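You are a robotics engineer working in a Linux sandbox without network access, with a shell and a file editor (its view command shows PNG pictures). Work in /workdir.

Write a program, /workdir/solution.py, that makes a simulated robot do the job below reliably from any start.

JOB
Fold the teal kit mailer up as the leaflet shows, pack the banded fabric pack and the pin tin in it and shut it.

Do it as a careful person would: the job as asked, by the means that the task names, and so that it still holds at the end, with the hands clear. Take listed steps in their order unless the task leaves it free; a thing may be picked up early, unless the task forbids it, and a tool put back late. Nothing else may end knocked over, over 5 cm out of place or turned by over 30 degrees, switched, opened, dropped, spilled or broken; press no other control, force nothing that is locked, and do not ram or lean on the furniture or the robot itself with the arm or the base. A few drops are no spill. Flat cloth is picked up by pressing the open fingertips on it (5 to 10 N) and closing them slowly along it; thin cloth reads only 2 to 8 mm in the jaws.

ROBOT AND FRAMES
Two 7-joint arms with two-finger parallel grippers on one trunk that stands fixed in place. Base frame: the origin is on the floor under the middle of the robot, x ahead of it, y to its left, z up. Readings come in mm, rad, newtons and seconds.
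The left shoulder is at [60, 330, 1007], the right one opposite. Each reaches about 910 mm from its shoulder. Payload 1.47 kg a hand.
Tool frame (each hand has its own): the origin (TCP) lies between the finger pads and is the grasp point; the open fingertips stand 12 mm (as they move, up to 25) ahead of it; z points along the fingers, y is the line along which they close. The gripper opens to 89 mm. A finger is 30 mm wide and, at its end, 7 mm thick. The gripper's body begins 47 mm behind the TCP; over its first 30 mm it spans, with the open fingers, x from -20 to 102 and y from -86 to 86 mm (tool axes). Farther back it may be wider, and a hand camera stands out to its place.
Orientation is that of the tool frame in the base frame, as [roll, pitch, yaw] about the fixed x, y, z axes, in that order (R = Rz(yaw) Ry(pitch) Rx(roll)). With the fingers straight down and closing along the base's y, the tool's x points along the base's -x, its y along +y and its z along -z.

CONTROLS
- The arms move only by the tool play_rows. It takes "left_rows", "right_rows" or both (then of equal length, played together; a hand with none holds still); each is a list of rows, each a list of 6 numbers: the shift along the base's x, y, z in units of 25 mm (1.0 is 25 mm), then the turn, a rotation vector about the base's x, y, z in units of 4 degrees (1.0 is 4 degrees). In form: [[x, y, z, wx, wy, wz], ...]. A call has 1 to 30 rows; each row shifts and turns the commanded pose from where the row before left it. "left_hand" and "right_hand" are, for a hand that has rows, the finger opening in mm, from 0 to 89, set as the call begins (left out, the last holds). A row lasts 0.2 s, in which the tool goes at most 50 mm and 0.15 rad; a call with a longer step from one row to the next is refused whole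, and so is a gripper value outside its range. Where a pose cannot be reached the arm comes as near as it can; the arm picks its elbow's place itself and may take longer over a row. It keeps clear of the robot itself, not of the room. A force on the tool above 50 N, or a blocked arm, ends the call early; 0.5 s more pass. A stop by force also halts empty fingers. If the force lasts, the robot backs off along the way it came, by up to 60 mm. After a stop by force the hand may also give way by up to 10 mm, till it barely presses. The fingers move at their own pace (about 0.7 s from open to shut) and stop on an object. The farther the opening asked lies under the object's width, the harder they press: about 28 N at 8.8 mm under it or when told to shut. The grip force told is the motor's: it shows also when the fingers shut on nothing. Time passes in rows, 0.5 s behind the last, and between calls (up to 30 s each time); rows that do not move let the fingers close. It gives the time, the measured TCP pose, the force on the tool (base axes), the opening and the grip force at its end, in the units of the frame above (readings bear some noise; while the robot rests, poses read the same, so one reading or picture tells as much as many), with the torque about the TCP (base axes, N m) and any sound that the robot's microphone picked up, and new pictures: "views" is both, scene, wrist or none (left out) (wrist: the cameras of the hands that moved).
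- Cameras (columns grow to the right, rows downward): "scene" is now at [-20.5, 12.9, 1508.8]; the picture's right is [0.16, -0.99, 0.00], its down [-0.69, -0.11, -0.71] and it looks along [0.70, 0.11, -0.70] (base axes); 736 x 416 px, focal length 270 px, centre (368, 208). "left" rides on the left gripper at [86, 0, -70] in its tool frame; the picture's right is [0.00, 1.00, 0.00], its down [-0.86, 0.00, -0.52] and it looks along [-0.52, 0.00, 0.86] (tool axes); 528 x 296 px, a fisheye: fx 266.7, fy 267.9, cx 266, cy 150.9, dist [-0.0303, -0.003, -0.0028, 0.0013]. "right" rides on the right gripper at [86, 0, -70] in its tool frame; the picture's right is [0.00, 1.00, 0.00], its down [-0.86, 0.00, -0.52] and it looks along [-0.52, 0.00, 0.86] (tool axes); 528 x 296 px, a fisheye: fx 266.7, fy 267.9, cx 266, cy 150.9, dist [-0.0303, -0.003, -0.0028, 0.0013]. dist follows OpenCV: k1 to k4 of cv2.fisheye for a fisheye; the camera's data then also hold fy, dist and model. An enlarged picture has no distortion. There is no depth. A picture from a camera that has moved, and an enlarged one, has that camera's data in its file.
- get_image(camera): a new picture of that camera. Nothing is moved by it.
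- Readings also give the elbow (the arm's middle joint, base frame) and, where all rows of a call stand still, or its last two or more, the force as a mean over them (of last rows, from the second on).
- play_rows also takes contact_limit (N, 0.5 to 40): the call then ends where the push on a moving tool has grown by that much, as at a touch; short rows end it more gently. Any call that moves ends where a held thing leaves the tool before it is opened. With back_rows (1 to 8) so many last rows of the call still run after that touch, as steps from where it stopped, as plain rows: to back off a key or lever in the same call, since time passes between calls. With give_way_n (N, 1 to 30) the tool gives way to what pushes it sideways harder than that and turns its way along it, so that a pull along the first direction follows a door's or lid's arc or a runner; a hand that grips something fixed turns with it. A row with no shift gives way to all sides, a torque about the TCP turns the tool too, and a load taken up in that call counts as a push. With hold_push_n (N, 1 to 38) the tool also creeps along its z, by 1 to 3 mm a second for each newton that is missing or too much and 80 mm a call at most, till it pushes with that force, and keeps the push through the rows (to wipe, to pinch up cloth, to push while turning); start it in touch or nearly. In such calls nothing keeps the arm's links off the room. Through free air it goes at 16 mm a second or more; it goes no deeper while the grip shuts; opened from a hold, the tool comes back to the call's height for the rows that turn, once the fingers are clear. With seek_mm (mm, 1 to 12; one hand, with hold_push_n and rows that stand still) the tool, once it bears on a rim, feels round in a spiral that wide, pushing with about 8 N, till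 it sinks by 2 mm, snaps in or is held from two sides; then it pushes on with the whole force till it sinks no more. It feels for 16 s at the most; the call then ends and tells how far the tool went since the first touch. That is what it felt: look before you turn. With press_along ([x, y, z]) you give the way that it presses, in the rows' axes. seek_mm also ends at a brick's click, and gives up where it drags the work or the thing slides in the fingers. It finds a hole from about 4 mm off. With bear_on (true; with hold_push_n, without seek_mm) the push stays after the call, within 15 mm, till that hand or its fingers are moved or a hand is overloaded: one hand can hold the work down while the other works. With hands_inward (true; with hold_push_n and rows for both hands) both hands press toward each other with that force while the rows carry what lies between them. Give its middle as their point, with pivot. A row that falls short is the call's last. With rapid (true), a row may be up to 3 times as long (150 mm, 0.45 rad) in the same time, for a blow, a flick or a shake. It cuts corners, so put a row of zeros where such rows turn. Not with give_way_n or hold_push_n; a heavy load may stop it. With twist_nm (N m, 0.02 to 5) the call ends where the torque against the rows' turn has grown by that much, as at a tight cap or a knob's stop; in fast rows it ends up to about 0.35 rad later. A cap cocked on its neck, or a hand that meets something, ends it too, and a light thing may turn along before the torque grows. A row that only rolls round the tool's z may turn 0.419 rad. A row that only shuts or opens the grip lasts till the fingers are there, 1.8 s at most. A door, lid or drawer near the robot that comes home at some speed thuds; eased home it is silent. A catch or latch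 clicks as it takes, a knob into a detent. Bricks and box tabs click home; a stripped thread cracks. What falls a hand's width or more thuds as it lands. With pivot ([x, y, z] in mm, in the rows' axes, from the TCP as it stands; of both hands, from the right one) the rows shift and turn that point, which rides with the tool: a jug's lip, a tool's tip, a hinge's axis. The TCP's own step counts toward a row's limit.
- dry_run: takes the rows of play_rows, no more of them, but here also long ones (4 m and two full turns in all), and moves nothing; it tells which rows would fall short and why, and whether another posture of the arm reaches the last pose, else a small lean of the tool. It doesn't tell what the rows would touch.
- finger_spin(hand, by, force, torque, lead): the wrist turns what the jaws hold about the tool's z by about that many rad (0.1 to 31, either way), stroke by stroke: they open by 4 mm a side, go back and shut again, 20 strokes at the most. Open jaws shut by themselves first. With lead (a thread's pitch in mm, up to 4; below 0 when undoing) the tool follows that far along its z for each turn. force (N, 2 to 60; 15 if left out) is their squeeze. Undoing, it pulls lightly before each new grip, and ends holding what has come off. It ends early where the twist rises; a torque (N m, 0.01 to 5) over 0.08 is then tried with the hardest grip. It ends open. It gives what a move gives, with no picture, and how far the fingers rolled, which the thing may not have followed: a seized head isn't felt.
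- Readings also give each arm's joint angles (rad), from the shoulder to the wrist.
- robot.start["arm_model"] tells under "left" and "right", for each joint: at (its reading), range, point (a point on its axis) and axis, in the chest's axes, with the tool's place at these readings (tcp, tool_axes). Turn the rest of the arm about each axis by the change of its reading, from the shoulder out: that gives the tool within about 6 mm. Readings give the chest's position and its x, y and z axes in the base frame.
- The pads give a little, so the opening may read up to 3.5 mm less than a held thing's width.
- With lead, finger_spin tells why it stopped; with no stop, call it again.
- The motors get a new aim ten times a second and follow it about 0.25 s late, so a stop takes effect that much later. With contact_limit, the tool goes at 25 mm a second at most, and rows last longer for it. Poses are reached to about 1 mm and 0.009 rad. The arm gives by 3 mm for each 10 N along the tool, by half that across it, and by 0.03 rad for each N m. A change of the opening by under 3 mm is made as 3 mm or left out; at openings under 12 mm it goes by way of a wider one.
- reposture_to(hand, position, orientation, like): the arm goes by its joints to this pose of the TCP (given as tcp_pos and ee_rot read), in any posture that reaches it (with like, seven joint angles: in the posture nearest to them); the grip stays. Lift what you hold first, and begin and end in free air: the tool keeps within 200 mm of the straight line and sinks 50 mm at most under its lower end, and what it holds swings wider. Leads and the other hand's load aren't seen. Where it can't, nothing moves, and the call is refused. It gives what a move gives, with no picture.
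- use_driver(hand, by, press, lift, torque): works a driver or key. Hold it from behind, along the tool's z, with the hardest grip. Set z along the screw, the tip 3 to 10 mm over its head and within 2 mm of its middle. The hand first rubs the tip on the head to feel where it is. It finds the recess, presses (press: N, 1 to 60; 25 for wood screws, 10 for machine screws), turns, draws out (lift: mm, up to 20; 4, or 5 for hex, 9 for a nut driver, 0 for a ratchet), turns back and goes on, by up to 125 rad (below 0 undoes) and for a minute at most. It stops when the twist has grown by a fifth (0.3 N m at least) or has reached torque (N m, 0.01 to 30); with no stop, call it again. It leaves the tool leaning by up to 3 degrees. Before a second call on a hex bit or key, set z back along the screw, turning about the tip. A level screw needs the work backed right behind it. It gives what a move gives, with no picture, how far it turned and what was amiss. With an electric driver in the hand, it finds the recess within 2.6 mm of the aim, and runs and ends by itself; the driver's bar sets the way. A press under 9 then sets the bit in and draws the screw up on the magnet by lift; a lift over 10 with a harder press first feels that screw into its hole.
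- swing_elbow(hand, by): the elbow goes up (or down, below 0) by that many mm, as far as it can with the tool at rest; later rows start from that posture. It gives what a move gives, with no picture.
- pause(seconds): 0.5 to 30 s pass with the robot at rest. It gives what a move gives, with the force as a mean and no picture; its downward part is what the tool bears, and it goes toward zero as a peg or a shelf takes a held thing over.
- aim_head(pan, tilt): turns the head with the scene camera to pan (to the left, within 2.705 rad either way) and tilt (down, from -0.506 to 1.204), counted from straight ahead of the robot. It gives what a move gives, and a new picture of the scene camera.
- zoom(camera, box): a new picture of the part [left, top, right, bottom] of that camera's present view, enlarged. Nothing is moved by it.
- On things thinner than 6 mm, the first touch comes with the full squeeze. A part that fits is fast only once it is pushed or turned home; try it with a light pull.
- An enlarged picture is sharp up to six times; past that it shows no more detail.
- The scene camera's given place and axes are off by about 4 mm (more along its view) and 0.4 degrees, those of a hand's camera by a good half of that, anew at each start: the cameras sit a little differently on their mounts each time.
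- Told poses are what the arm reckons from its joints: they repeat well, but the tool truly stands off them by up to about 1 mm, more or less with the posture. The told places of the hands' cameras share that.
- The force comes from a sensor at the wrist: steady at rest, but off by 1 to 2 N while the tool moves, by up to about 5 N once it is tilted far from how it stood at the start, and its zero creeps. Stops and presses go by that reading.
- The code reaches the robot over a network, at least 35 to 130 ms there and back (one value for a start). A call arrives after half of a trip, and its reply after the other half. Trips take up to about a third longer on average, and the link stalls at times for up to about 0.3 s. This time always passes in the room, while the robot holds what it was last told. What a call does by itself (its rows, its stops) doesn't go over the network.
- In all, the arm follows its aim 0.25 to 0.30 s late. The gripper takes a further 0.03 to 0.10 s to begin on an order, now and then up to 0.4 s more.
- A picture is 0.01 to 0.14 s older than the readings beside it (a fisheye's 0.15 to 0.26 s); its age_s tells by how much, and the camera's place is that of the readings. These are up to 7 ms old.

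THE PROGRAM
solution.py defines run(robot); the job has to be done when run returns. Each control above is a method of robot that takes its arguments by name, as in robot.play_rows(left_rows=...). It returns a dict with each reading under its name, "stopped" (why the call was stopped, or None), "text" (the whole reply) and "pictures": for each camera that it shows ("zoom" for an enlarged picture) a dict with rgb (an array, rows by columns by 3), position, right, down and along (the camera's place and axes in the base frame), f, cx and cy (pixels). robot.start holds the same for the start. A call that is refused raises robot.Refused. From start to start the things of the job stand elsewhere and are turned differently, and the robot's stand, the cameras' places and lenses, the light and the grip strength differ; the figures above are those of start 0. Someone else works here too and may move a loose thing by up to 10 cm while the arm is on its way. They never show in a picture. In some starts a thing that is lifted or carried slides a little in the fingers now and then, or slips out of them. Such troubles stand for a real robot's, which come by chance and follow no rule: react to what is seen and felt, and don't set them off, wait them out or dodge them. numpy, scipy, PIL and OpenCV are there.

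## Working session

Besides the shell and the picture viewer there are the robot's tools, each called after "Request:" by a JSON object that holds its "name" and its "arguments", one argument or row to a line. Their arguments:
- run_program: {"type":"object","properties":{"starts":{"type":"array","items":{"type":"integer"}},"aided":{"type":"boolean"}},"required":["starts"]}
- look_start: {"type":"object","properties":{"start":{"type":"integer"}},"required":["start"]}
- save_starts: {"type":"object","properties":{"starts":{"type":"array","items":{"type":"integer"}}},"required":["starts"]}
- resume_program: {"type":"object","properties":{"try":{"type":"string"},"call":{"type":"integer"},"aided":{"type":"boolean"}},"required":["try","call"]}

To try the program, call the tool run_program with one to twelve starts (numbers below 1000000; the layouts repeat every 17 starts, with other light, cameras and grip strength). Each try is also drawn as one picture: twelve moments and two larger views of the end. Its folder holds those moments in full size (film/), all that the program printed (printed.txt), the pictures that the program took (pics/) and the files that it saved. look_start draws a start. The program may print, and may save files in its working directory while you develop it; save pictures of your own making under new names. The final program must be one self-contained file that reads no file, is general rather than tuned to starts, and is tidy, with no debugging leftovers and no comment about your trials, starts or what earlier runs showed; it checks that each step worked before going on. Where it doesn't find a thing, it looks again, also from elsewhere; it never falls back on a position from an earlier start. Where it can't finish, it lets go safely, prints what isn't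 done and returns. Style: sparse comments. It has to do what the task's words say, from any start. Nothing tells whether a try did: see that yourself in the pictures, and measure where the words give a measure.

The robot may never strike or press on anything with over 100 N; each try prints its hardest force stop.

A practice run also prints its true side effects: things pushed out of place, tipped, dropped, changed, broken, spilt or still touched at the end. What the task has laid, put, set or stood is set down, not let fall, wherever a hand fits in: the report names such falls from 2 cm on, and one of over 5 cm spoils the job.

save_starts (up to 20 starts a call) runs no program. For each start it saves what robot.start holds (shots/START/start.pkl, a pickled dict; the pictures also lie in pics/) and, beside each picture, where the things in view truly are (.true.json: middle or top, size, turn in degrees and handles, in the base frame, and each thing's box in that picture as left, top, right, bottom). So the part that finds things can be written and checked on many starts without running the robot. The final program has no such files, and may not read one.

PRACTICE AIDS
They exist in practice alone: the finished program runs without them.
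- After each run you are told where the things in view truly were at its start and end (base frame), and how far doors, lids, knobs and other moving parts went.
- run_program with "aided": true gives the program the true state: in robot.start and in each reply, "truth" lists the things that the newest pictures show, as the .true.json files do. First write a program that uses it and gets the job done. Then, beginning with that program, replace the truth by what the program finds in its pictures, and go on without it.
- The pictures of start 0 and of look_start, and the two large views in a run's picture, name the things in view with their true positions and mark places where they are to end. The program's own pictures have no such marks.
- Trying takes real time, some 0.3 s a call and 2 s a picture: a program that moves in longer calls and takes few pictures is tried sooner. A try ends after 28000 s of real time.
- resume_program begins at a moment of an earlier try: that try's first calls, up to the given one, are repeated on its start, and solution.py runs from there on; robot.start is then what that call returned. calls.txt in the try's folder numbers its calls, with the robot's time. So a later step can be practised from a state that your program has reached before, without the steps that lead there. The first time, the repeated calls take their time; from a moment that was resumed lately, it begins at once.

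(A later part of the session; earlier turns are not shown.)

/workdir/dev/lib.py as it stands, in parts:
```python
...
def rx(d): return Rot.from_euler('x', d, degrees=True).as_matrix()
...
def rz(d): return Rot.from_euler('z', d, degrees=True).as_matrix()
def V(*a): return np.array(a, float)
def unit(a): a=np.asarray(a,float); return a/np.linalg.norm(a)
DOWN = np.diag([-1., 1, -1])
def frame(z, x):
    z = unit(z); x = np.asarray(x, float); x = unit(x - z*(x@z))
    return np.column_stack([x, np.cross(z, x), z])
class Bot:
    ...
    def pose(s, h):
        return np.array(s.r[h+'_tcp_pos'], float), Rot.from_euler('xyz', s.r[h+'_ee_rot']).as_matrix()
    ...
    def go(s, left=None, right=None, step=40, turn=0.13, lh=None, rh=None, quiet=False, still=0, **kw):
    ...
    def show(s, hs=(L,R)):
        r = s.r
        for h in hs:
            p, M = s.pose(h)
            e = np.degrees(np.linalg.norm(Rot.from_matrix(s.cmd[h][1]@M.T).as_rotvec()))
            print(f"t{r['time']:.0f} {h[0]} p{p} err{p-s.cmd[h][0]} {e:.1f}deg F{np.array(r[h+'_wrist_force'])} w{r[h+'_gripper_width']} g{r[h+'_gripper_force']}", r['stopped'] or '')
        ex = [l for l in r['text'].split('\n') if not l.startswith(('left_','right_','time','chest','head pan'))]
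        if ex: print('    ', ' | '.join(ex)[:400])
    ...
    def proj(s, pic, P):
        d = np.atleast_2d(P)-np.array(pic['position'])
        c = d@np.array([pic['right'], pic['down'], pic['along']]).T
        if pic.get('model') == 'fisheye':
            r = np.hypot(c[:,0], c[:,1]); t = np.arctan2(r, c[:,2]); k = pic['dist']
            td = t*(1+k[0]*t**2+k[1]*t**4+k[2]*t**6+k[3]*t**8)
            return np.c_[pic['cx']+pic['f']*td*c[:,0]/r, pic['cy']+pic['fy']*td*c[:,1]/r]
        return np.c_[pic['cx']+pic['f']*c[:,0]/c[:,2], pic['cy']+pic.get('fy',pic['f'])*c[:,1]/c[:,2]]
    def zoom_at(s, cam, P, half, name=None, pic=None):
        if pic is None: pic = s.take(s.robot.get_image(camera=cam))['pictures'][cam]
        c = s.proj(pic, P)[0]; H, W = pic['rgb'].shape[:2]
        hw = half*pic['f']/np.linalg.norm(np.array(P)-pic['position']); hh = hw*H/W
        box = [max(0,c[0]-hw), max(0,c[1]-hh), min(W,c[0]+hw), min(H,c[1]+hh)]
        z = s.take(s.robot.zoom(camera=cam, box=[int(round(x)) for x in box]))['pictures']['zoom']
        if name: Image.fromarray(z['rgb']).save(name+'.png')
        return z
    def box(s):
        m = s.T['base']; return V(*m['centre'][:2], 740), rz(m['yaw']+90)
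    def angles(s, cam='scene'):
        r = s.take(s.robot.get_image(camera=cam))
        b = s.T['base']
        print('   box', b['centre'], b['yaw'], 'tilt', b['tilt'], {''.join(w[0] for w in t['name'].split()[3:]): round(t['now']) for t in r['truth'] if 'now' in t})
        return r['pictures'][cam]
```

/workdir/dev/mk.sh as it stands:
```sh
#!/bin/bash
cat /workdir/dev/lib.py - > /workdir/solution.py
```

View /tmp/m.png

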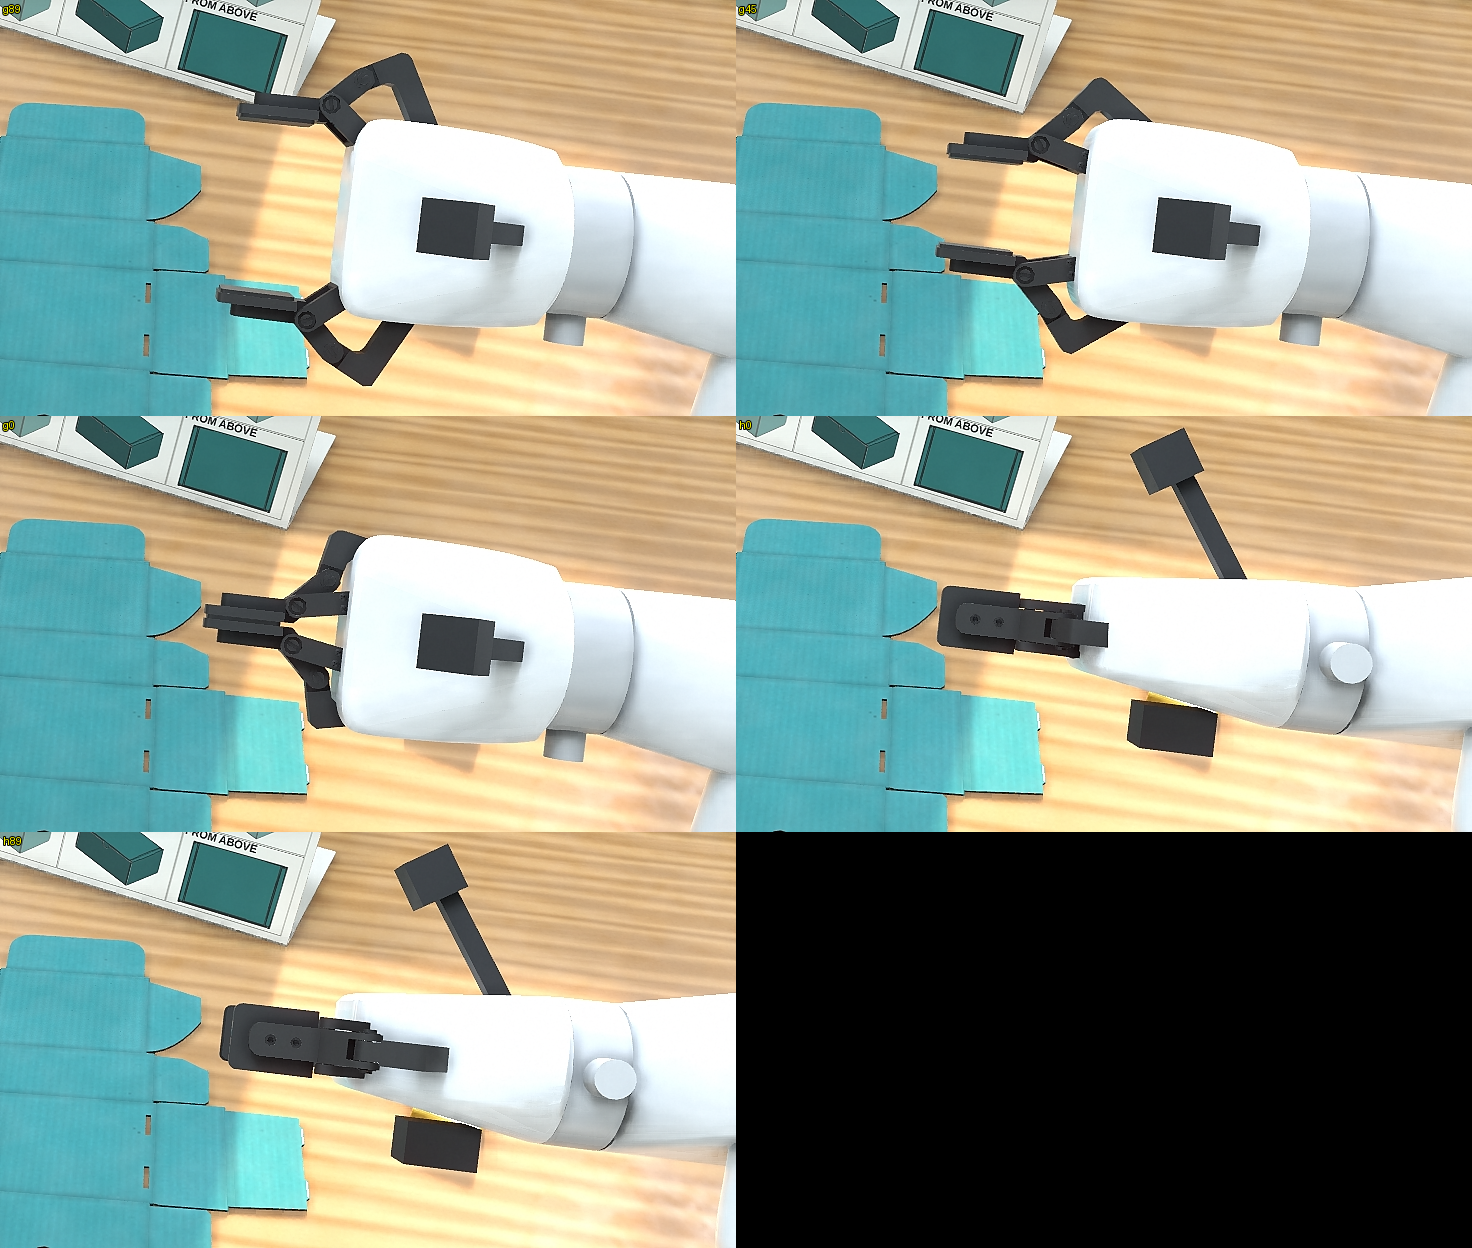

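View /tmp/m2.png

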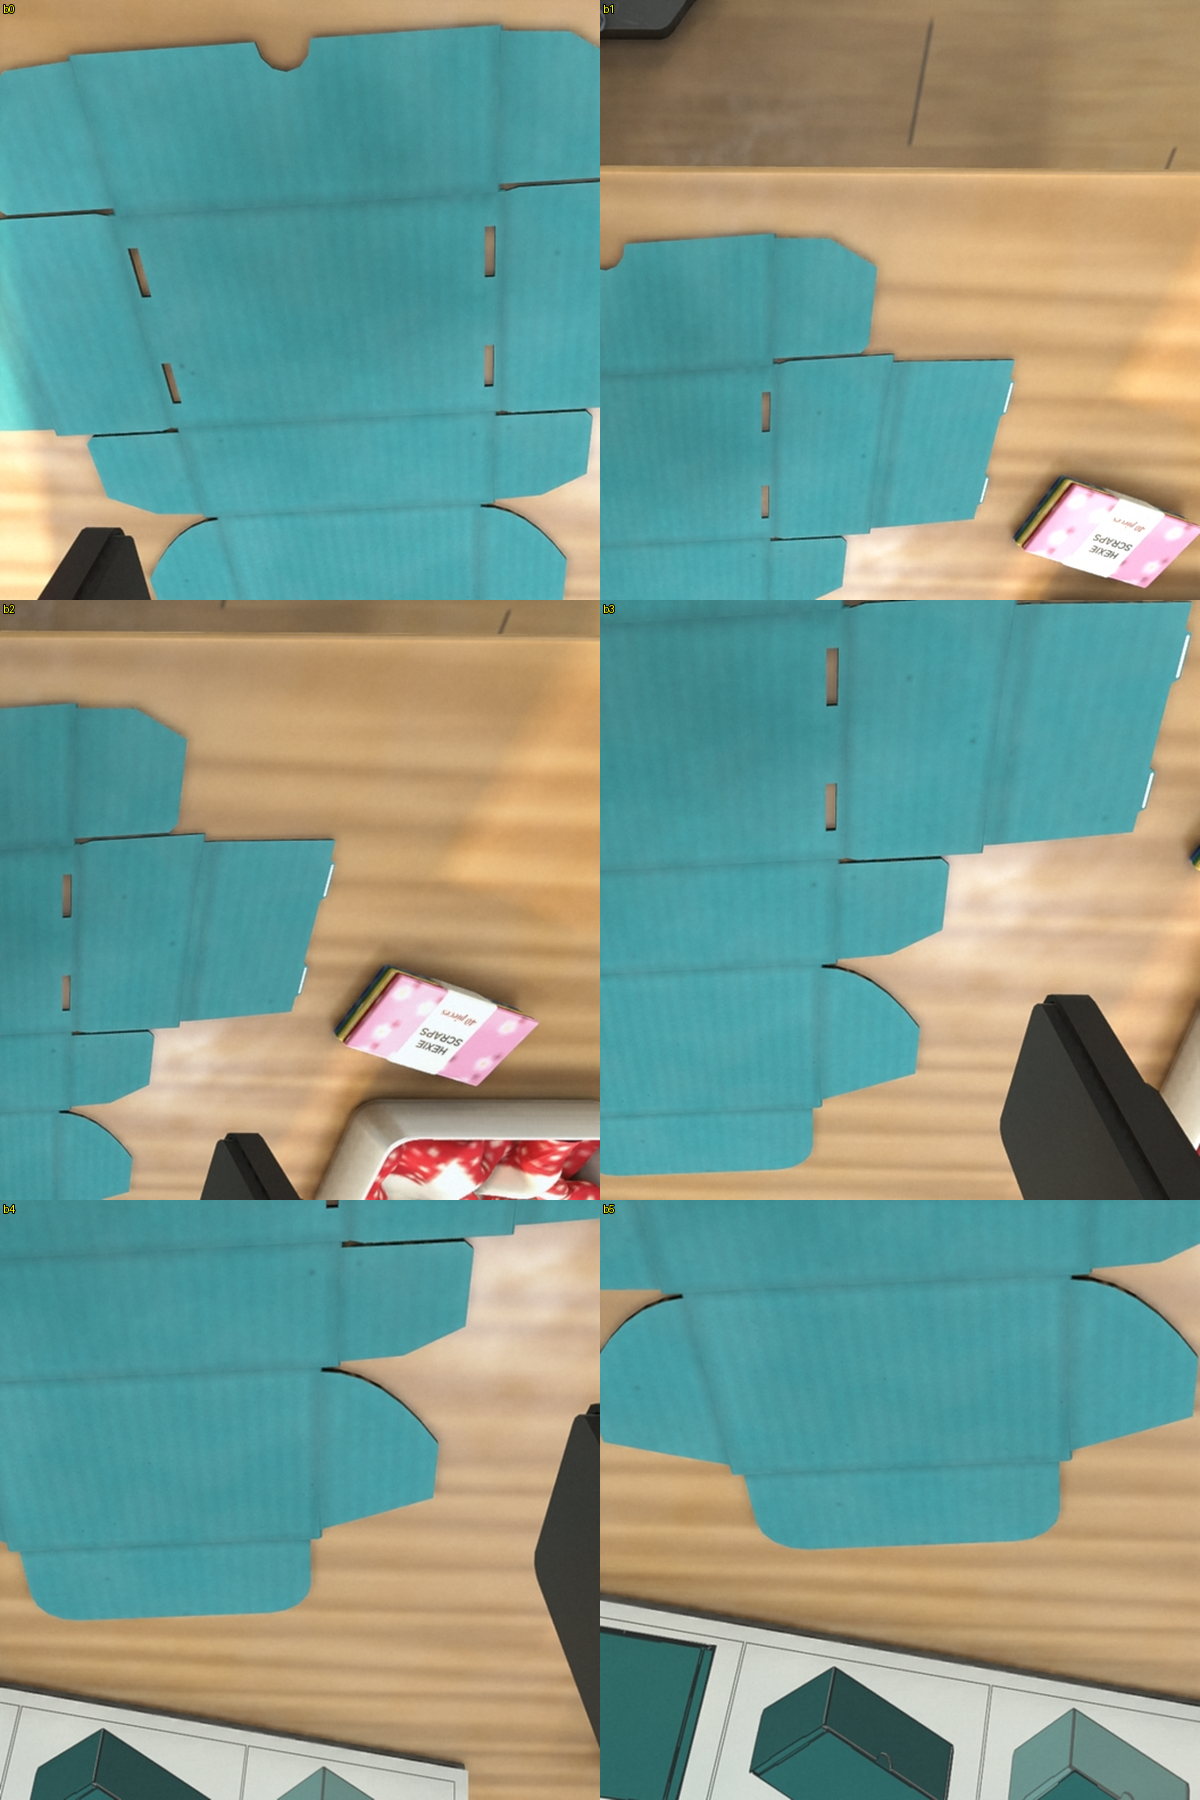

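```bash
cd /workdir/dev; cat > vis.py <<'EOF'
from lib import *
def load(f):
    p=json.load(open(f+'.json')); p['rgb']=np.array(Image.open(f+'.png').convert('RGB')); return p
def rect(pic,o,ex,ey,xr,yr,sc):
    xs=np.arange(xr[0],xr[1],1/sc); ys=np.arange(yr[0],yr[1],1/sc)
    X,Y=np.meshgrid(xs,ys); P=o+X[...,None]*ex+Y[...,None]*ey
    q=Bot.proj(None,pic,P.reshape(-1,3)).reshape(*X.shape,2).astype(np.float32)
    return cv2.remap(pic['rgb'],q[...,0]-.5,q[...,1]-.5,cv2.INTER_LINEAR)
def grid(im,xr,yr,sc,st=20):
    o=im.copy()
    for x in range(int(np.ceil(xr[0]/st))*st,xr[1],st):
        cv2.line(o,(int((x-xr[0])*sc),0),(int((x-xr[0])*sc),im.shape[0]),(255,0,0),1)
    for y in range(int(np.ceil(yr[0]/st))*st,yr[1],st):
        cv2.line(o,(0,int((y-yr[0])*sc)),(im.shape[1],int((y-yr[0])*sc)),(255,0,0),1)
    im=cv2.addWeighted(im,.7,o,.3,0)
    for x in range(int(np.ceil(xr[0]/st))*st,xr[1],st): cv2.putText(im,str(x),(int((x-xr[0])*sc)+1,12),0,.4,(0,0,255),1)
    for y in range(int(np.ceil(yr[0]/st))*st,yr[1],st): cv2.putText(im,str(y),(1,int((y-yr[0])*sc)-2),0,.4,(0,0,255),1)
    return im
EOF
cat > /tmp/a.py <<'EOF'
import sys; sys.path.insert(0,'/workdir/dev')
from vis import *
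d='/workdir/runs/003_start0/pics/'
B=rz(4.1); c=V(599,100,743)
xr=(-130,300); yr=(-10,235); sc=3.2
out=None
for n in (7,6,4,5,3,2):
    im=rect(load(d+f'00{n}_zoom'),c,B[:,0],B[:,1],xr,yr,sc)
    m=cv2.erode((im.sum(2)>0).astype(np.uint8),np.ones((5,5)))>0
    if out is None: out=im
    else: out[m]=im[m]
Image.fromarray(grid(out,xr,yr,sc)).save('/tmp/m.png')
cam=V(-20.5,12.9,1508.8); P=V(400,-30,1100); view=unit(P-cam)
M=frame(V(0,1,0), -view)
xr=(-200,40); yr=(-100,110); sc=3
a=[grid(rect(load(d+n+'_zoom'),P+M[:,0]*8,M[:,2],M[:,1],xr,yr,sc),xr,yr,sc) for n in ('014','016','019')]
M=frame(V(0,1,0), np.cross(view,V(0,1,0)))
if M[2,0]<0: M=M@rz(180)
a+=[grid(rect(load(d+n+'_zoom'),P,M[:,2],M[:,0],xr,yr,sc),xr,yr,sc) for n in ('022',)]
Image.fromarray(np.vstack([np.hstack(a[:2]),np.hstack(a[2:])])).save('/tmp/m2.png')
EOF
python3 /tmp/a.py
```

```text
(no output)
```

View /tmp/m.png

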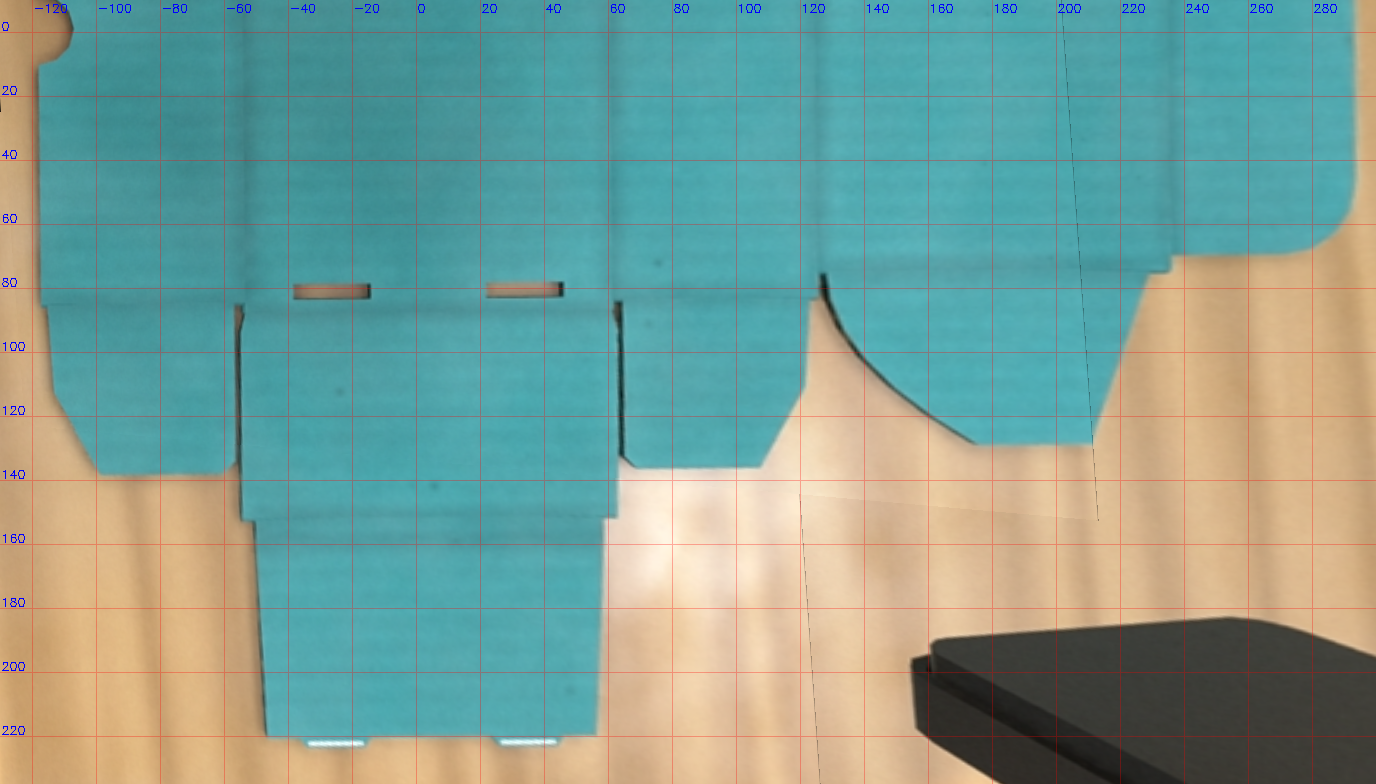

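View /tmp/m2.png

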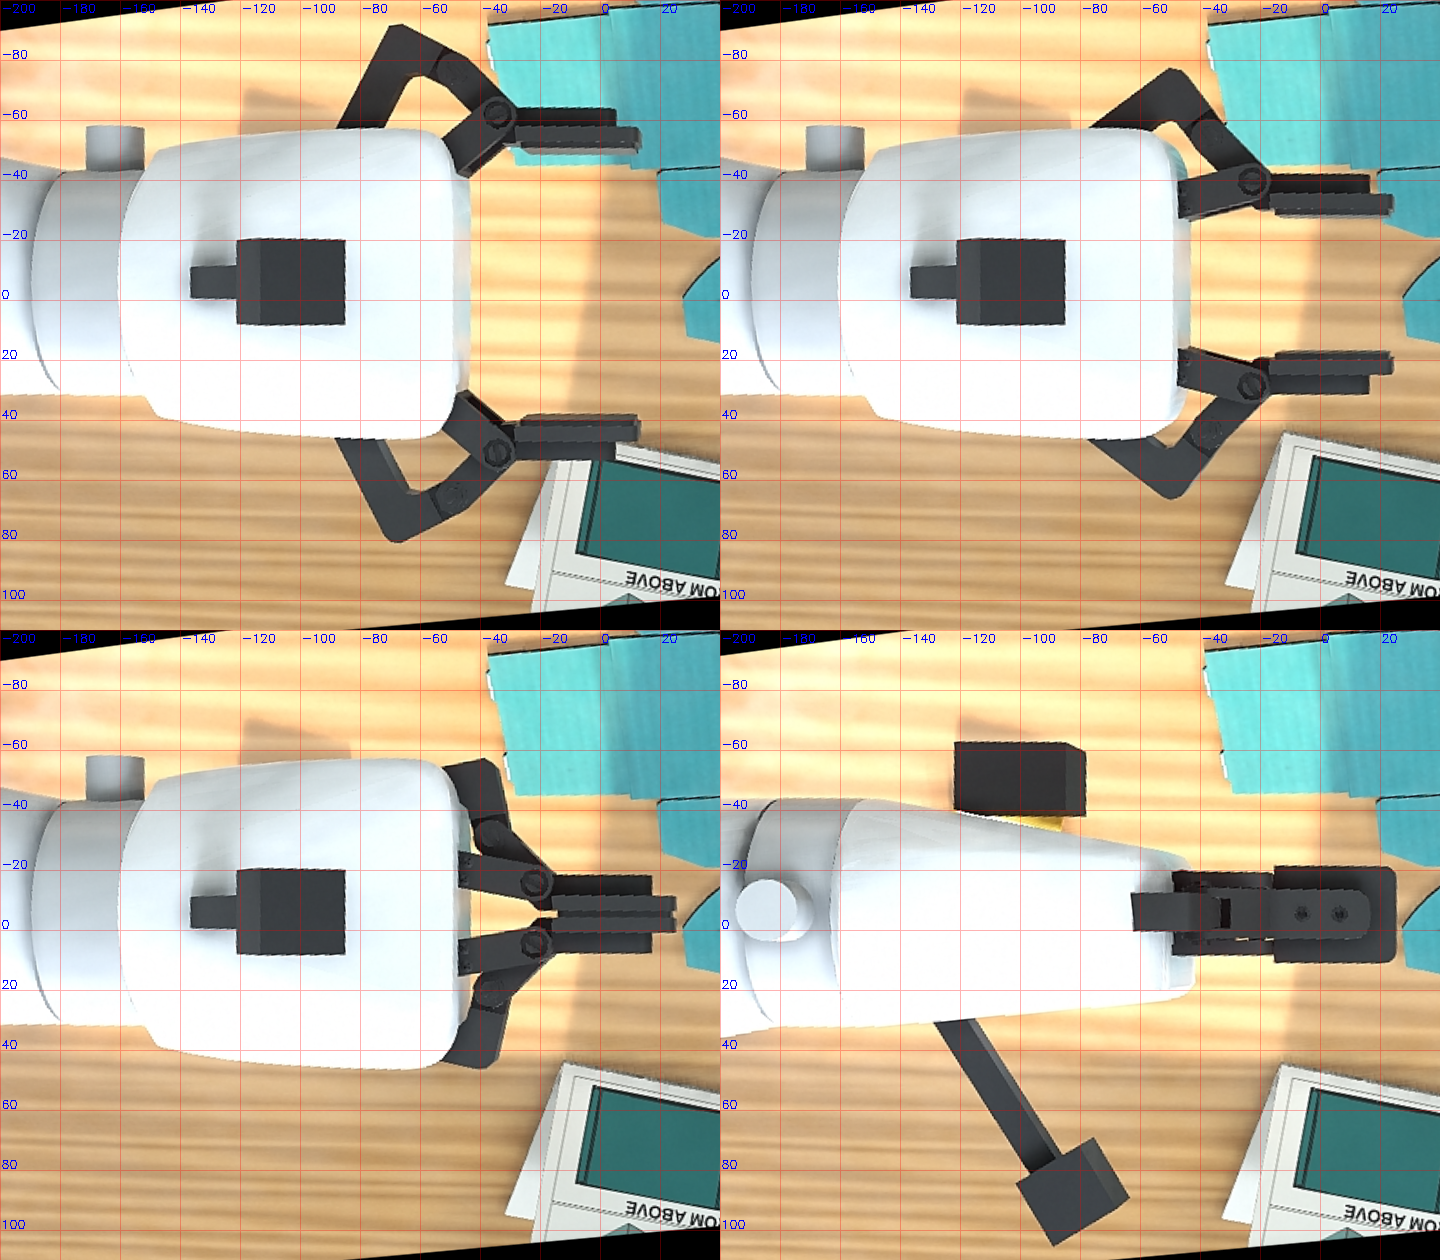

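```bash
cd /workdir/dev; ./mk.sh <<'EOF'
def run(robot):
    b=Bot(robot)
    c,B=b.box()
    W=lambda u,v,z: c+B@V(u,v,z)
    D=B@DOWN
    b.go(left=(W(10,60,120),rx(-15)@D), right=(W(-140,-55,150),rx(15)@D), lh=0, rh=0)
    print(b.r['left_joint angles'], b.r['right_joint angles'])
    b.go(left=(W(10,60,40),rx(-15)@D), right=(W(-140,-55,40),D))
    b.go(left=(W(10,60,15),rx(-15)@D), contact_limit=3, step=2)
    b.go(left=b.cmd[L], still=5, hold_push_n=12, bear_on=True)
    b.go(right=(W(-140,-55,15),D), contact_limit=2, step=1)
    z=b.pose(R)[0][2]-740
    b.go(right=(W(-140,-55,z+1.0),D), still=2)
    b.go(right=(W(-125,-55,z+1.0),D), contact_limit=3, step=1)
    p=b.pose(R)[0]
    b.go(right=b.cmd[R],still=3)
    b.show()
    for k in range(5):
        b.go(right=(b.cmd[R][0]+V(0.3+0.4*k,0,3),D),step=1,still=2)
        b.angles()
    b.zoom_at('scene',W(-60,0,0),200,'a')
EOF
```

```text
(no output)
```

Request:
{"name": "run_program", "arguments": {
  "starts": [0],
  "aided": true
}}

```text
start 0: the program ran to its end; ended at 30 s after 20 calls; force stops 0; side effects: kit box is still touched; picture: runs/004_start0/film.png
truly, at the start (base frame, mm): teal kit mailer middle [599.0, 100.0, 741.0], turned -86.0 degrees; banded fabric pack middle [642.0, 407.0, 749.0], turned -108.0 degrees; teal kit mailer inside top [603.0, 100.0, 743.0], turned -86.0 degrees; pin tin middle [687.0, -251.0, 749.0], turned -109.0 degrees; teal kit mailer left front ear middle [505.0, 204.0, 741.0], turned to -0.0 degrees (shut 90.0, open 0.0); teal kit mailer left inner wall middle [586.0, 289.0, 741.0], turned to 0.0 degrees (shut 90.0, open 0.0); teal kit mailer left wall top middle [589.0, 255.0, 741.0], turned to 0.0 degrees (shut 90.0, open 0.0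); teal kit mailer left outer wall middle [591.0, 220.0, 741.0], turned to -0.0 degrees (shut 90.0, open 0.0); teal kit mailer front wall middle [511.0, 94.0, 741.0], turned to 0.0 degrees (shut 90.0, open 0.0); teal kit mailer left back ear middle [678.0, 216.0, 741.0], turned to 0.0 degrees (shut 90.0, open 0.0); teal kit mailer back wall middle [687.0, 106.0, 741.0], turned to -0.0 degrees (shut 90.0, open 0.0); teal kit mailer right front ear middle [520.0, -15.0, 741.0], turned to -0.0 degrees (shut 90.0, open 0.0); teal kit mailer left lid wing middle [767.0, 212.0, 741.0], turned to 0.0 degrees (shut 90.0, open 0.0); teal kit mailer right outer wall middle [607.0, -20.0, 741.0], turned to -0.0 degrees (shut 90.0, open 0.0)
truly, at the end (base frame, mm): teal kit mailer middle [600.0, 100.0, 741.0], turned -86.0 degrees; banded fabric pack middle [642.0, 407.0, 749.0], turned -108.0 degrees; teal kit mailer inside top [604.0, 100.0, 743.0], turned -86.0 degrees; pin tin middle [687.0, -251.0, 749.0], turned -109.0 degrees; teal kit mailer left outer wall middle [593.0, 219.0, 741.0], turned to 0.0 degrees (shut 90.0, open 0.0); teal kit mailer front wall middle [513.0, 94.0, 742.0], turned to 0.0 degrees (shut 90.0, open 0.0); teal kit mailer right front ear middle [521.0, -16.0, 742.0], turned to -0.0 degrees (shut 90.0, open 0.0); teal kit mailer left back ear middle [680.0, 215.0, 742.0], turned to 0.0 degrees (shut 90.0, open 0.0); teal kit mailer left wall top middle [590.0, 254.0, 742.0], turned to -0.0 degrees (shut 90.0, open 0.0); teal kit mailer back wall middle [688.0, 105.0, 741.0], turned to 0.0 degrees (shut 90.0, open 0.0); teal kit mailer left front ear middle [507.0, 204.0, 742.0], turned to 0.0 degrees (shut 90.0, open 0.0); teal kit mailer left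 inner wall middle [588.0, 288.0, 742.0], turned to -0.0 degrees (shut 90.0, open 0.0); teal kit mailer right outer wall middle [608.0, -20.0, 742.0], turned to 0.0 degrees (shut 90.0, open 0.0); teal kit mailer right wall top middle [611.0, -55.0, 742.0], turned to -0.0 degrees (shut 90.0, open 0.0); teal kit mailer left lid wing middle [768.0, 211.0, 741.0], turned to 0.0 degrees (shut 90.0, open 0.0); teal kit mailer lid middle [775.0, 111.0, 742.0], turned to -0.0 degrees (shut 90.0, open 0.0)
truly, parts that move: teal kit mailer left front ear turns from 90 (shut) to 0 (open) degrees: -0 at the start, -0 to -0 on the way, 0 at the end; teal kit mailer left inner wall turns from 90 (shut) to 0 (open) degrees: 0 at the start, 0 to 0 on the way, -0 at the end; teal kit mailer left wall top turns from 90 (shut) to 0 (open) degrees: 0 at the start, 0 to 0 on the way, -0 at the end; teal kit mailer left outer wall turns from 90 (shut) to 0 (open) degrees: -0 at the start, -0 to -0 on the way, 0 at the end; teal kit mailer front wall turns from 90 (shut) to 0 (open) degrees: 0 at the start, 0 to 0 on the way, 0 at the end; teal kit mailer left back ear turns from 90 (shut) to 0 (open) degrees: 0 at the start, 0 to 0 on the way, 0 at the end; teal kit mailer back wall turns from 90 (shut) to 0 (open) degrees: -0 at the start, -0 to -0 on the way, 0 at the end; teal kit mailer right front ear turns from 90 (shut) to 0 (open) degrees: -0 at the start, -0 to -0 on the way, -0 at the end
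F[-0.3  0.1  0.2] w0.0 g23.0 
     right joints allow a turn about the tool's z of: [0.0, -6.283]
t18 r p[466.   36.3 763.8] err[0. 0. 0.] 0.0deg F[-0.3  0.2  0. ] w0.0 g22.3 stopped in row 5 (right hand): the force on the tool changed by as much as was asked; the commanded pose now lies on the row's line, as far along as the tool got
     right joints allow a turn about the tool's z of: [0.0, -6.283] | stopped in row 5 (right hand): the force on the tool changed by as much as was asked; the commanded pose now lies on the row's line, as far along as the tool got
t20 r p[466.   36.3 763.8] err[0. 0. 0.] 0.0deg F[-0.2  0.2 -0.2] w0.0 g22.2 
     right joints allow a turn about the tool's z of: [0.0, -6.283]
t20 l p[606.7 159.  766.7] err[ 1.1 -0.7 -0.7] 0.5deg F[-3.1  2.1 11.8] w0.0 g22.1 
t20 r p[466.   36.3 763.8] err[0. 0. 0.] 0.0deg F[-0.2  0.2 -0.2] w0.0 g22.2 
     right joints allow a turn about the tool's z of: [0.0, -6.283]
t22 r p[466.7  36.1 766.5] err[ 0.4 -0.2 -0.3] 0.1deg F[-0.1  0.1 -0.1] w0.0 g22.1 
     right joints allow a turn about the tool's z of: [0.0, -6.283]
   box [600.0, 100.0, 741.0] -86.0 tilt 0 {'low': 0, 'fw': 0, 'rfe': 0, 'lbe': 0, 'lwt': 0, 'bw': 0, 'lfe': 0, 'liw': 0, 'row': 0, 'llw': 0, 'rwt': 0, 'l': 0}
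t24 r p[467.4  36.  770.1] err[ 0.4 -0.3  0.3] 0.1deg F[-0.4  0.  -0.3] w0.0 g22.5 
     right joints allow a turn about the tool's z of: [0.0, -6.283]
   box [600.0, 100.0, 741.0] -86.0 tilt 0 {'low': 0, 'fw': 0, 'rfe': 0, 'lbe': 0, 'lwt': 0, 'bw': 0, 'lfe': 0, 'liw': 0, 'row': 0, 'llw': 0, 'rwt': 0, 'l': 0}
t26 r p[468.7  35.9 772.9] err[ 0.6 -0.4  0.1] 0.1deg F[-0.1  0.2 -0.1] w0.0 g22.2 
     right joints allow a turn about the tool's z of: [0.0, -6.283]
   box [600.0, 100.0, 741.0] -86.0 tilt 0 {'low': 0, 'fw': 0, 'rfe': 0, 'lbe': 0, 'lwt': 0, 'bw': 0, 'lfe': 0, 'liw': 0, 'row': 0, 'rwt': 0, 'llw': 0, 'l': 0}
t27 r p[470.2  36.1 776. ] err[ 0.6 -0.2  0.2] 0.1deg F[-0.3 -0.1 -0.1] w0.0 g22.6 
     right joints allow a turn about the tool's z of: [0.0, -6.283]
   box [600.0, 100.0, 741.0] -86.0 tilt 0 {'low': 0, 'fw': 0, 'rfe': 0, 'lbe': 0, 'lwt': 0, 'bw': 0, 'lfe': 0, 'liw': 0, 'row': 0, 'rwt': 0, 'llw': 0, 'l': 0}
t29 r p[472.8  35.8 780. ] err[ 1.3 -0.5  1.2] 0.1deg F[-0.3  0.  -0.1] w0.0 g22.1 
     right joints allow a turn about the tool's z of: [0.0, -6.283]
   box [600.0, 100.0, 741.0] -86.0 tilt 0 {'low': 0, 'fw': 0, 'rfe': 0, 'lbe': 0, 'lwt': 0, 'bw': 0, 'lfe': 0, 'liw': 0, 'row': 0, 'rwt': 0, 'llw': 0, 'l': 0}
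```

```bash
cd /workdir/runs/004_start0; head -30 printed.txt | cut -c1-330; cat calls.txt
```

```text
t4 l p[604.6 160.1 859.4] err[-0.2 -0.5 -0.6] 0.2deg F[-0.3 -0.2 -0.1] w0.0 g22.5 
t4 r p[463.1  35.4 890. ] err[-0.1  0.   0. ] 0.4deg F[-0.1  0.3  0.4] w0.0 g23.1 
     left joints allow a turn about the tool's z of: [0.0, -6.283] | right joints allow a turn about the tool's z of: [0.0, -6.283]
[0.194, 0.414, 0.031, 1.843, 0.328, 0.852, -3.065] [-1.328, -0.737, 1.766, 1.958, 1.084, 1.148, 3.07]
t6 l p[604.4 160.1 779.6] err[-0.4 -0.5 -0.4] 0.2deg F[-0.1 -0.1 -0.1] w0.0 g22.3 
t6 r p[462.9  34.8 780.4] err[-0.3 -0.6  0.4] 0.1deg F[-0.4  0.2  0. ] w0.0 g22.5 
     left joints allow a turn about the tool's z of: [0.698, -6.283] | right joints allow a turn about the tool's z of: [0.0, -6.283]
t8 l p[605.6 159.7 767.4] err[0. 0. 0.] 0.0deg F[-0.5 -0.6  1. ] w0.0 g22.2 stopped in row 9 (left hand): the force on the tool changed by as much as was asked; the commanded pose now lies on the row's line, as far along as the tool got
     left joints allow a turn about the tool's z of: [0.698, -6.283] | stopped in row 9 (left hand): the force on the tool changed by as much as was asked; the commanded pose now lies on the row's line, as far along as the tool got
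t10 l p[606.5 159.2 766.7] err[ 0.9 -0.5 -0.7] 0.4deg F[-3.6  2.3 12.2] w0.0 g22.2 
     left joints allow a turn about the tool's z of: [0.698, -6.283]
t15 r p[462.4  34.5 763.6] err[0. 0. 0.] 0.0deg F[-0.2  0.   0.3] w0.0 g22.1 stopped in row 19 (right hand): the force on the tool changed by as much as was asked; the commanded pose now lies on the row's line, as far along as the tool got
     right joints allow a turn about the tool's z of: [0.0, -6.283] | stopped in row 19 (right hand): the force on the tool changed by as much as was asked; the commanded pose now lies on the row's line, as far along as the tool got
t17 r p[463.2  36.  764.2] err[ 0.   0.6 -0.4] 0.1deg F[-0.3  0.1  0.2] w0.0 g23.0 
     right joints allow a turn about the tool's z of: [0.0, -6.283]
t18 r p[466.   36.3 763.8] err[0. 0. 0.] 0.0deg F[-0.3  0.2  0. ] w0.0 g22.3 stopped in row 5 (right hand): the force on the tool changed by as much as was asked; the commanded pose now lies on the row's line, as far along as the tool got
     right joints allow a turn about the tool's z of: [0.0, -6.283] | stopped in row 5 (right hand): the force on the tool changed by as much as was asked; the commanded pose now lies on the row's line, as far along as the tool got
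t20 r p[466.   36.3 763.8] err[0. 0. 0.] 0.0deg F[-0.2  0.2 -0.2] w0.0 g22.2 
     right joints allow a turn about the tool's z of: [0.0, -6.283]
t20 l p[606.7 159.  766.7] err[ 1.1 -0.7 -0.7] 0.5deg F[-3.1  2.1 11.8] w0.0 g22.1 
t20 r p[466.   36.3 763.8] err[0. 0. 0.] 0.0deg F[-0.2  0.2 -0.2] w0.0 g22.2 
     right joints allow a turn about the tool's z of: [0.0, -6.283]
t22 r p[466.7  36.1 766.5] err[ 0.4 -0.2 -0.3] 0.1deg F[-0.1  0.1 -0.1] w0.0 g22.1 
     right joints allow a turn about the tool's z of: [0.0, -6.283]
   box [600.0, 100.0, 741.0] -86.0 tilt 0 {'low': 0, 'fw': 0, 'rfe': 0, 'lbe': 0, 'lwt': 0, 'bw': 0, 'lfe': 0, 'liw': 0, 'row': 0, 'llw': 0, 'rwt': 0, 'l': 0}
t24 r p[467.4  36.  770.1] err[ 0.4 -0.3  0.3] 0.1deg F[-0.4  0.  -0.3] w0.0 g22.5 
     right joints allow a turn about the tool's z of: [0.0, -6.283]
   box [600.0, 100.0, 741.0] -86.0 tilt 0 {'low': 0, 'fw': 0, 'rfe': 0, 'lbe': 0, 'lwt': 0, 'bw': 0, 'lfe': 0, 'liw': 0, 'row': 0, 'llw': 0, 'rwt': 0, 'l': 0}
t26 r p[468.7  35.9 772.9] err[ 0.6 -0.4  0.1] 0.1deg F[-0.1  0.2 -0.1] w0.0 g22.2 
     right joints allow a turn about the tool's z of: [0.0, -6.283]
1 3.9 s play_rows
2 6.0 s play_rows
3 8.5 s play_rows
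4 10.3 s play_rows
5 14.7 s play_rows
6 16.7 s play_rows
7 18.3 s play_rows
8 19.7 s play_rows
9 21.5 s play_rows
10 21.6 s get_image
11 23.5 s play_rows
12 23.6 s get_image
13 25.5 s play_rows
14 25.6 s get_image
15 27.4 s play_rows
16 27.5 s get_image
17 29.4 s play_rows
18 29.5 s get_image
19 29.6 s get_image
20 29.7 s zoom
```

View /workdir/runs/004_start0/a.png

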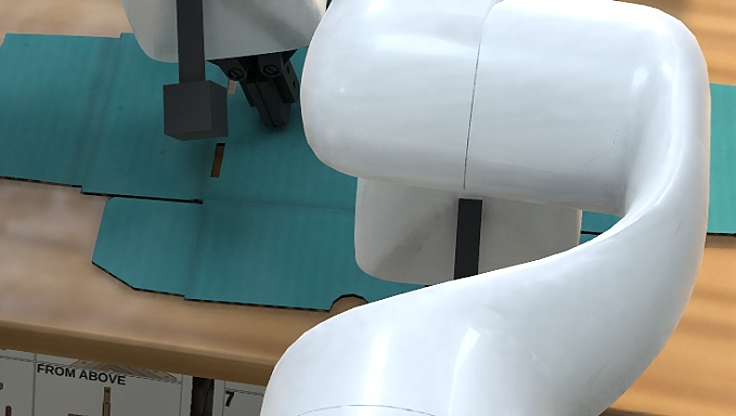

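```bash
cd /workdir/dev; python3 - <<'EOF'
s=open('lib.py').read()
s=s.replace("""g{r[h+'_gripper_force']}", r['stopped'] or '')""","""g{r[h+'_gripper_force']}", (r['stopped'] or '')[:70])""")
s=s.replace("""'chest','head pan'))]""","""'chest','head pan','left joints','right joints','stopped in'))]""")
open('lib.py','w').write(s)
EOF
./mk.sh <<'EOF'
def run(robot):
    b=Bot(robot); b.angles()
    c,B=b.box()
    W=lambda u,v,z: c+B@V(u,v,z)
    D=B@DOWN
    p=b.cmd[R][0]; 
    for k in range(5):
        b.go(right=(p+B@V(1+k,0,0.5),D),step=1,still=2)
        if b.r['right_wrist_force'][0]<-4: break
    p=b.cmd[R][0]
    for k in range(1,7):
        z=3*k
        b.go(right=(p+B@V(63-np.sqrt(63**2-z*z),0,z),D),step=1,still=2)
        if k%2==0: b.angles('left')
    b.show()
EOF
```

```text
(no output)
```

Request:
{"name": "resume_program", "arguments": {
  "try": "runs/004_start0",
  "call": 8,
  "aided": true
}}

```text
start 0: the program crashed; ended at 38 s after 15 calls; force stops 0; side effects: kit box is still touched; picture: runs/005_start0/film.png
truly, at the start (base frame, mm): teal kit mailer middle [599.0, 100.0, 741.0], turned -86.0 degrees; banded fabric pack middle [642.0, 407.0, 749.0], turned -108.0 degrees; teal kit mailer inside top [603.0, 100.0, 743.0], turned -86.0 degrees; pin tin middle [687.0, -251.0, 749.0], turned -109.0 degrees; teal kit mailer left front ear middle [505.0, 204.0, 741.0], turned to -0.0 degrees (shut 90.0, open 0.0); teal kit mailer left inner wall middle [586.0, 289.0, 741.0], turned to 0.0 degrees (shut 90.0, open 0.0); teal kit mailer left wall top middle [589.0, 255.0, 741.0], turned to 0.0 degrees (shut 90.0, open 0.0); teal kit mailer left outer wall middle [591.0, 220.0, 741.0], turned to -0.0 degrees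 (shut 90.0, open 0.0); teal kit mailer front wall middle [511.0, 94.0, 741.0], turned to 0.0 degrees (shut 90.0, open 0.0); teal kit mailer left back ear middle [678.0, 216.0, 741.0], turned to 0.0 degrees (shut 90.0, open 0.0); teal kit mailer back wall middle [687.0, 106.0, 741.0], turned to -0.0 degrees (shut 90.0, open 0.0); teal kit mailer right front ear middle [520.0, -15.0, 741.0], turned to -0.0 degrees (shut 90.0, open 0.0); teal kit mailer left lid wing middle [767.0, 212.0, 741.0], turned to 0.0 degrees (shut 90.0, open 0.0); teal kit mailer right outer wall middle [607.0, -20.0, 741.0], turned to -0.0 degrees (shut 90.0, open 0.0)
truly, at the end (base frame, mm): teal kit mailer middle [602.0, 99.0, 741.0], turned -86.0 degrees; banded fabric pack middle [642.0, 407.0, 749.0], turned -108.0 degrees; teal kit mailer inside top [606.0, 99.0, 743.0], turned -86.0 degrees; pin tin middle [687.0, -251.0, 749.0], turned -109.0 degrees; teal kit mailer left outer wall middle [593.0, 219.0, 741.0], turned to 0.0 degrees (shut 90.0, open 0.0); teal kit mailer front wall middle [514.0, 92.0, 742.0], turned to 1.0 degrees (shut 90.0, open 0.0); teal kit mailer right front ear middle [524.0, -17.0, 742.0], turned to 0.0 degrees (shut 90.0, open 0.0); teal kit mailer left back ear middle [680.0, 215.0, 742.0], turned to 0.0 degrees (shut 90.0, open 0.0); teal kit mailer left wall top middle [590.0, 254.0, 742.0], turned to -0.0 degrees (shut 90.0, open 0.0); teal kit mailer back wall middle [690.0, 106.0, 741.0], turned to 0.0 degrees (shut 90.0, open 0.0); teal kit mailer left front ear middle [507.0, 202.0, 742.0], turned to 0.0 degrees (shut 90.0, open 0.0); teal kit mailer left inner wall middle [587.0, 288.0, 742.0], turned to -0.0 degrees (shut 90.0, open 0.0);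 teal kit mailer right outer wall middle [611.0, -21.0, 741.0], turned to 0.0 degrees (shut 90.0, open 0.0); teal kit mailer right wall top middle [614.0, -55.0, 742.0], turned to -0.0 degrees (shut 90.0, open 0.0); teal kit mailer lid middle [776.0, 112.0, 742.0], turned to -0.0 degrees (shut 90.0, open 0.0); teal kit mailer right back ear middle [697.0, -4.0, 742.0], turned to 0.0 degrees (shut 90.0, open 0.0)
truly, parts that move: teal kit mailer left front ear turns from 90 (shut) to 0 (open) degrees: -0 at the start, -0 to -0 on the way, 0 at the end; teal kit mailer left inner wall turns from 90 (shut) to 0 (open) degrees: 0 at the start, 0 to 0 on the way, -0 at the end; teal kit mailer left wall top turns from 90 (shut) to 0 (open) degrees: 0 at the start, 0 to 0 on the way, -0 at the end; teal kit mailer left outer wall turns from 90 (shut) to 0 (open) degrees: -0 at the start, -0 to -0 on the way, 0 at the end; teal kit mailer front wall turns from 90 (shut) to 0 (open) degrees: 0 at the start, 0 to 1.2 on the way, 1 at the end; teal kit mailer left back ear turns from 90 (shut) to 0 (open) degrees: 0 at the start, 0 to 0 on the way, 0 at the end; teal kit mailer back wall turns from 90 (shut) to 0 (open) degrees: -0 at the start, -0 to -0 on the way, 0 at the end; teal kit mailer right front ear turns from 90 (shut) to 0 (open) degrees: -0 at the start, -0 to -0 on the way, 0 at the end
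   box [600.0, 100.0, 741.0] -86.0 tilt 0 {'low': 0, 'fw': 0, 'rfe': 0, 'lbe': 0, 'lwt': 0, 'bw': 0, 'lfe': 0, 'liw': 0, 'row': 0, 'llw': 0, 'rwt': 0, 'l': 0}
t21 r p[466.9  36.2 764. ] err[-0.1  0.  -0.3] 0.1deg F[-0.1  0.   0. ] w0.0 g22.2 
t22 r p[468.   36.2 764. ] err[ 0.  -0.  -0.3] 0.1deg F[-0.1  0.   0. ] w0.0 g22.8 
t24 r p[469.3  36.5 764.3] err[0.3 0.2 0. ] 0.1deg F[-0.8  0.2  0. ] w0.0 g22.4 
t25 r p[470.1  35.7 764.3] err[ 0.1 -0.7  0. ] 0.1deg F[-1.6  0.4 -0.1] w0.0 g22.2 
t26 r p[470.4  35.6 764.4] err[-0.6 -0.8  0.1] 0.2deg F[-2.6 -0.7 -0.1] w0.0 g21.8 
t28 r p[471.8  36.5 768.2] err[0.7 0.  0.9] 0.4deg F[ 0.  -0.2 -0.2] w0.0 g22.8 
t30 r p[471.9  36.6 770.4] err[0.6 0.1 0.1] 0.3deg F[-0.1  0.1 -0.1] w0.0 g22.7 
   box [602.0, 99.0, 741.0] -86.0 tilt 0 {'low': 0, 'fw': 1, 'rfe': 0, 'lbe': 0, 'lwt': 0, 'bw': 0, 'lfe': 0, 'liw': 0, 'row': 0, 'rwt': 0, 'llw': 0, 'l': 0}
t32 r p[472.5  36.7 774.2] err[0.9 0.2 0.9] 0.3deg F[-0.2  0.2 -0.4] w0.0 g22.6 
t34 r p[472.6  36.3 776.7] err[ 0.5 -0.2  0.4] 0.3deg F[-0.3  0.  -0.2] w0.0 g22.6 
   box [602.0, 99.0, 741.0] -86.0 tilt 0 {'low': 0, 'fw': 1, 'rfe': 0, 'lbe': 0, 'lwt': 0, 'bw': 0, 'lfe': 0, 'liw': 0, 'row': 0, 'llw': 0, 'rwt': 0, 'l': 0}
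t36 r p[472.9  36.5 780.3] err[ 0.1 -0.1  1. ] 0.3deg F[-0.1  0.  -0.3] w0.0 g22.8 
t38 r p[474.3  36.5 783.8] err[ 0.7 -0.1  1.5] 0.3deg F[-0.3  0.1  0.2] w0.0 g22.8 
   box [602.0, 99.0, 741.0] -86.0 tilt 0 {'low': 0, 'fw': 1, 'rfe': 0, 'lbe': 0, 'lwt': 0, 'bw': 0, 'lfe': 0, 'liw': 0, 'row': 0, 'llw': 0, 'rwt': 0, 'l': 0}
Traceback (most recent call last):
  File "solution.py", line 105, in run
    b.show()
    ~~~~~~^^
  File "solution.py", line 59, in show
    p, M = s.pose(h)
           ~~~~~~^^^
  File "solution.py", line 25, in pose
    return np.array(s.r[h+'_tcp_pos'], float), Rot.from_euler('xyz', s.r[h+'_ee_rot']).as_matrix()
                    ~~~^^^^^^^^^^^^^^
KeyError: 'left_tcp_pos'
```

```bash
cd /workdir/dev; python3 - <<'EOF'
s=open('lib.py').read()
s=s.replace("""        s.r = r
        for t""","""        s.r = {**s.r, **r}
        for t""")
open('lib.py','w').write(s)
EOF
./mk.sh <<'EOF'
def run(robot):
    b=Bot(robot)
    c,B=b.box()
    W=lambda u,v,z: c+B@V(u,v,z)
    DL=B@rx(-20)@frame(V(0,0,-1),V(0,1,0)); DR=B@frame(V(0,0,-1),V(0,-1,0))
    b.go(left=(W(0,60,120),DL), right=(W(-140,-65,150),DR), lh=60, rh=0,quiet=True)
    print(b.r['left_joint angles'], b.r['right_joint angles'])
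    b.go(left=(W(0,50,40),DL), right=(W(-140,-65,40),DR),quiet=True)
    b.go(left=(W(0,50,15),DL), contact_limit=3, step=2,quiet=True)
    b.go(left=b.cmd[L], still=8, hold_push_n=25, bear_on=True, press_along=[0,0,-1])
    b.go(right=(W(-132,-65,28),DR),quiet=True)
    b.go(right=(W(-132,-65,15),DR), contact_limit=2, step=1)
    z=b.pose(R)[0][2]-740
    b.go(right=(W(-132,-65,z+0.7),DR), still=2)
    u=[float(x) for x in B[:,0]]
    b.go(right=b.cmd[R], still=10, hold_push_n=5, press_along=u); b.cmd[R]=b.pose(R)
    for k in range(4):
        b.go(right=(b.cmd[R][0]+V(0,0,4),DR), step=0.5, hold_push_n=5, press_along=u); b.cmd[R]=b.pose(R)
        b.angles('left')
    b.show()
    b.zoom_at('scene',W(-60,0,0),200,'a')
EOF
```

```text
(no output)
```

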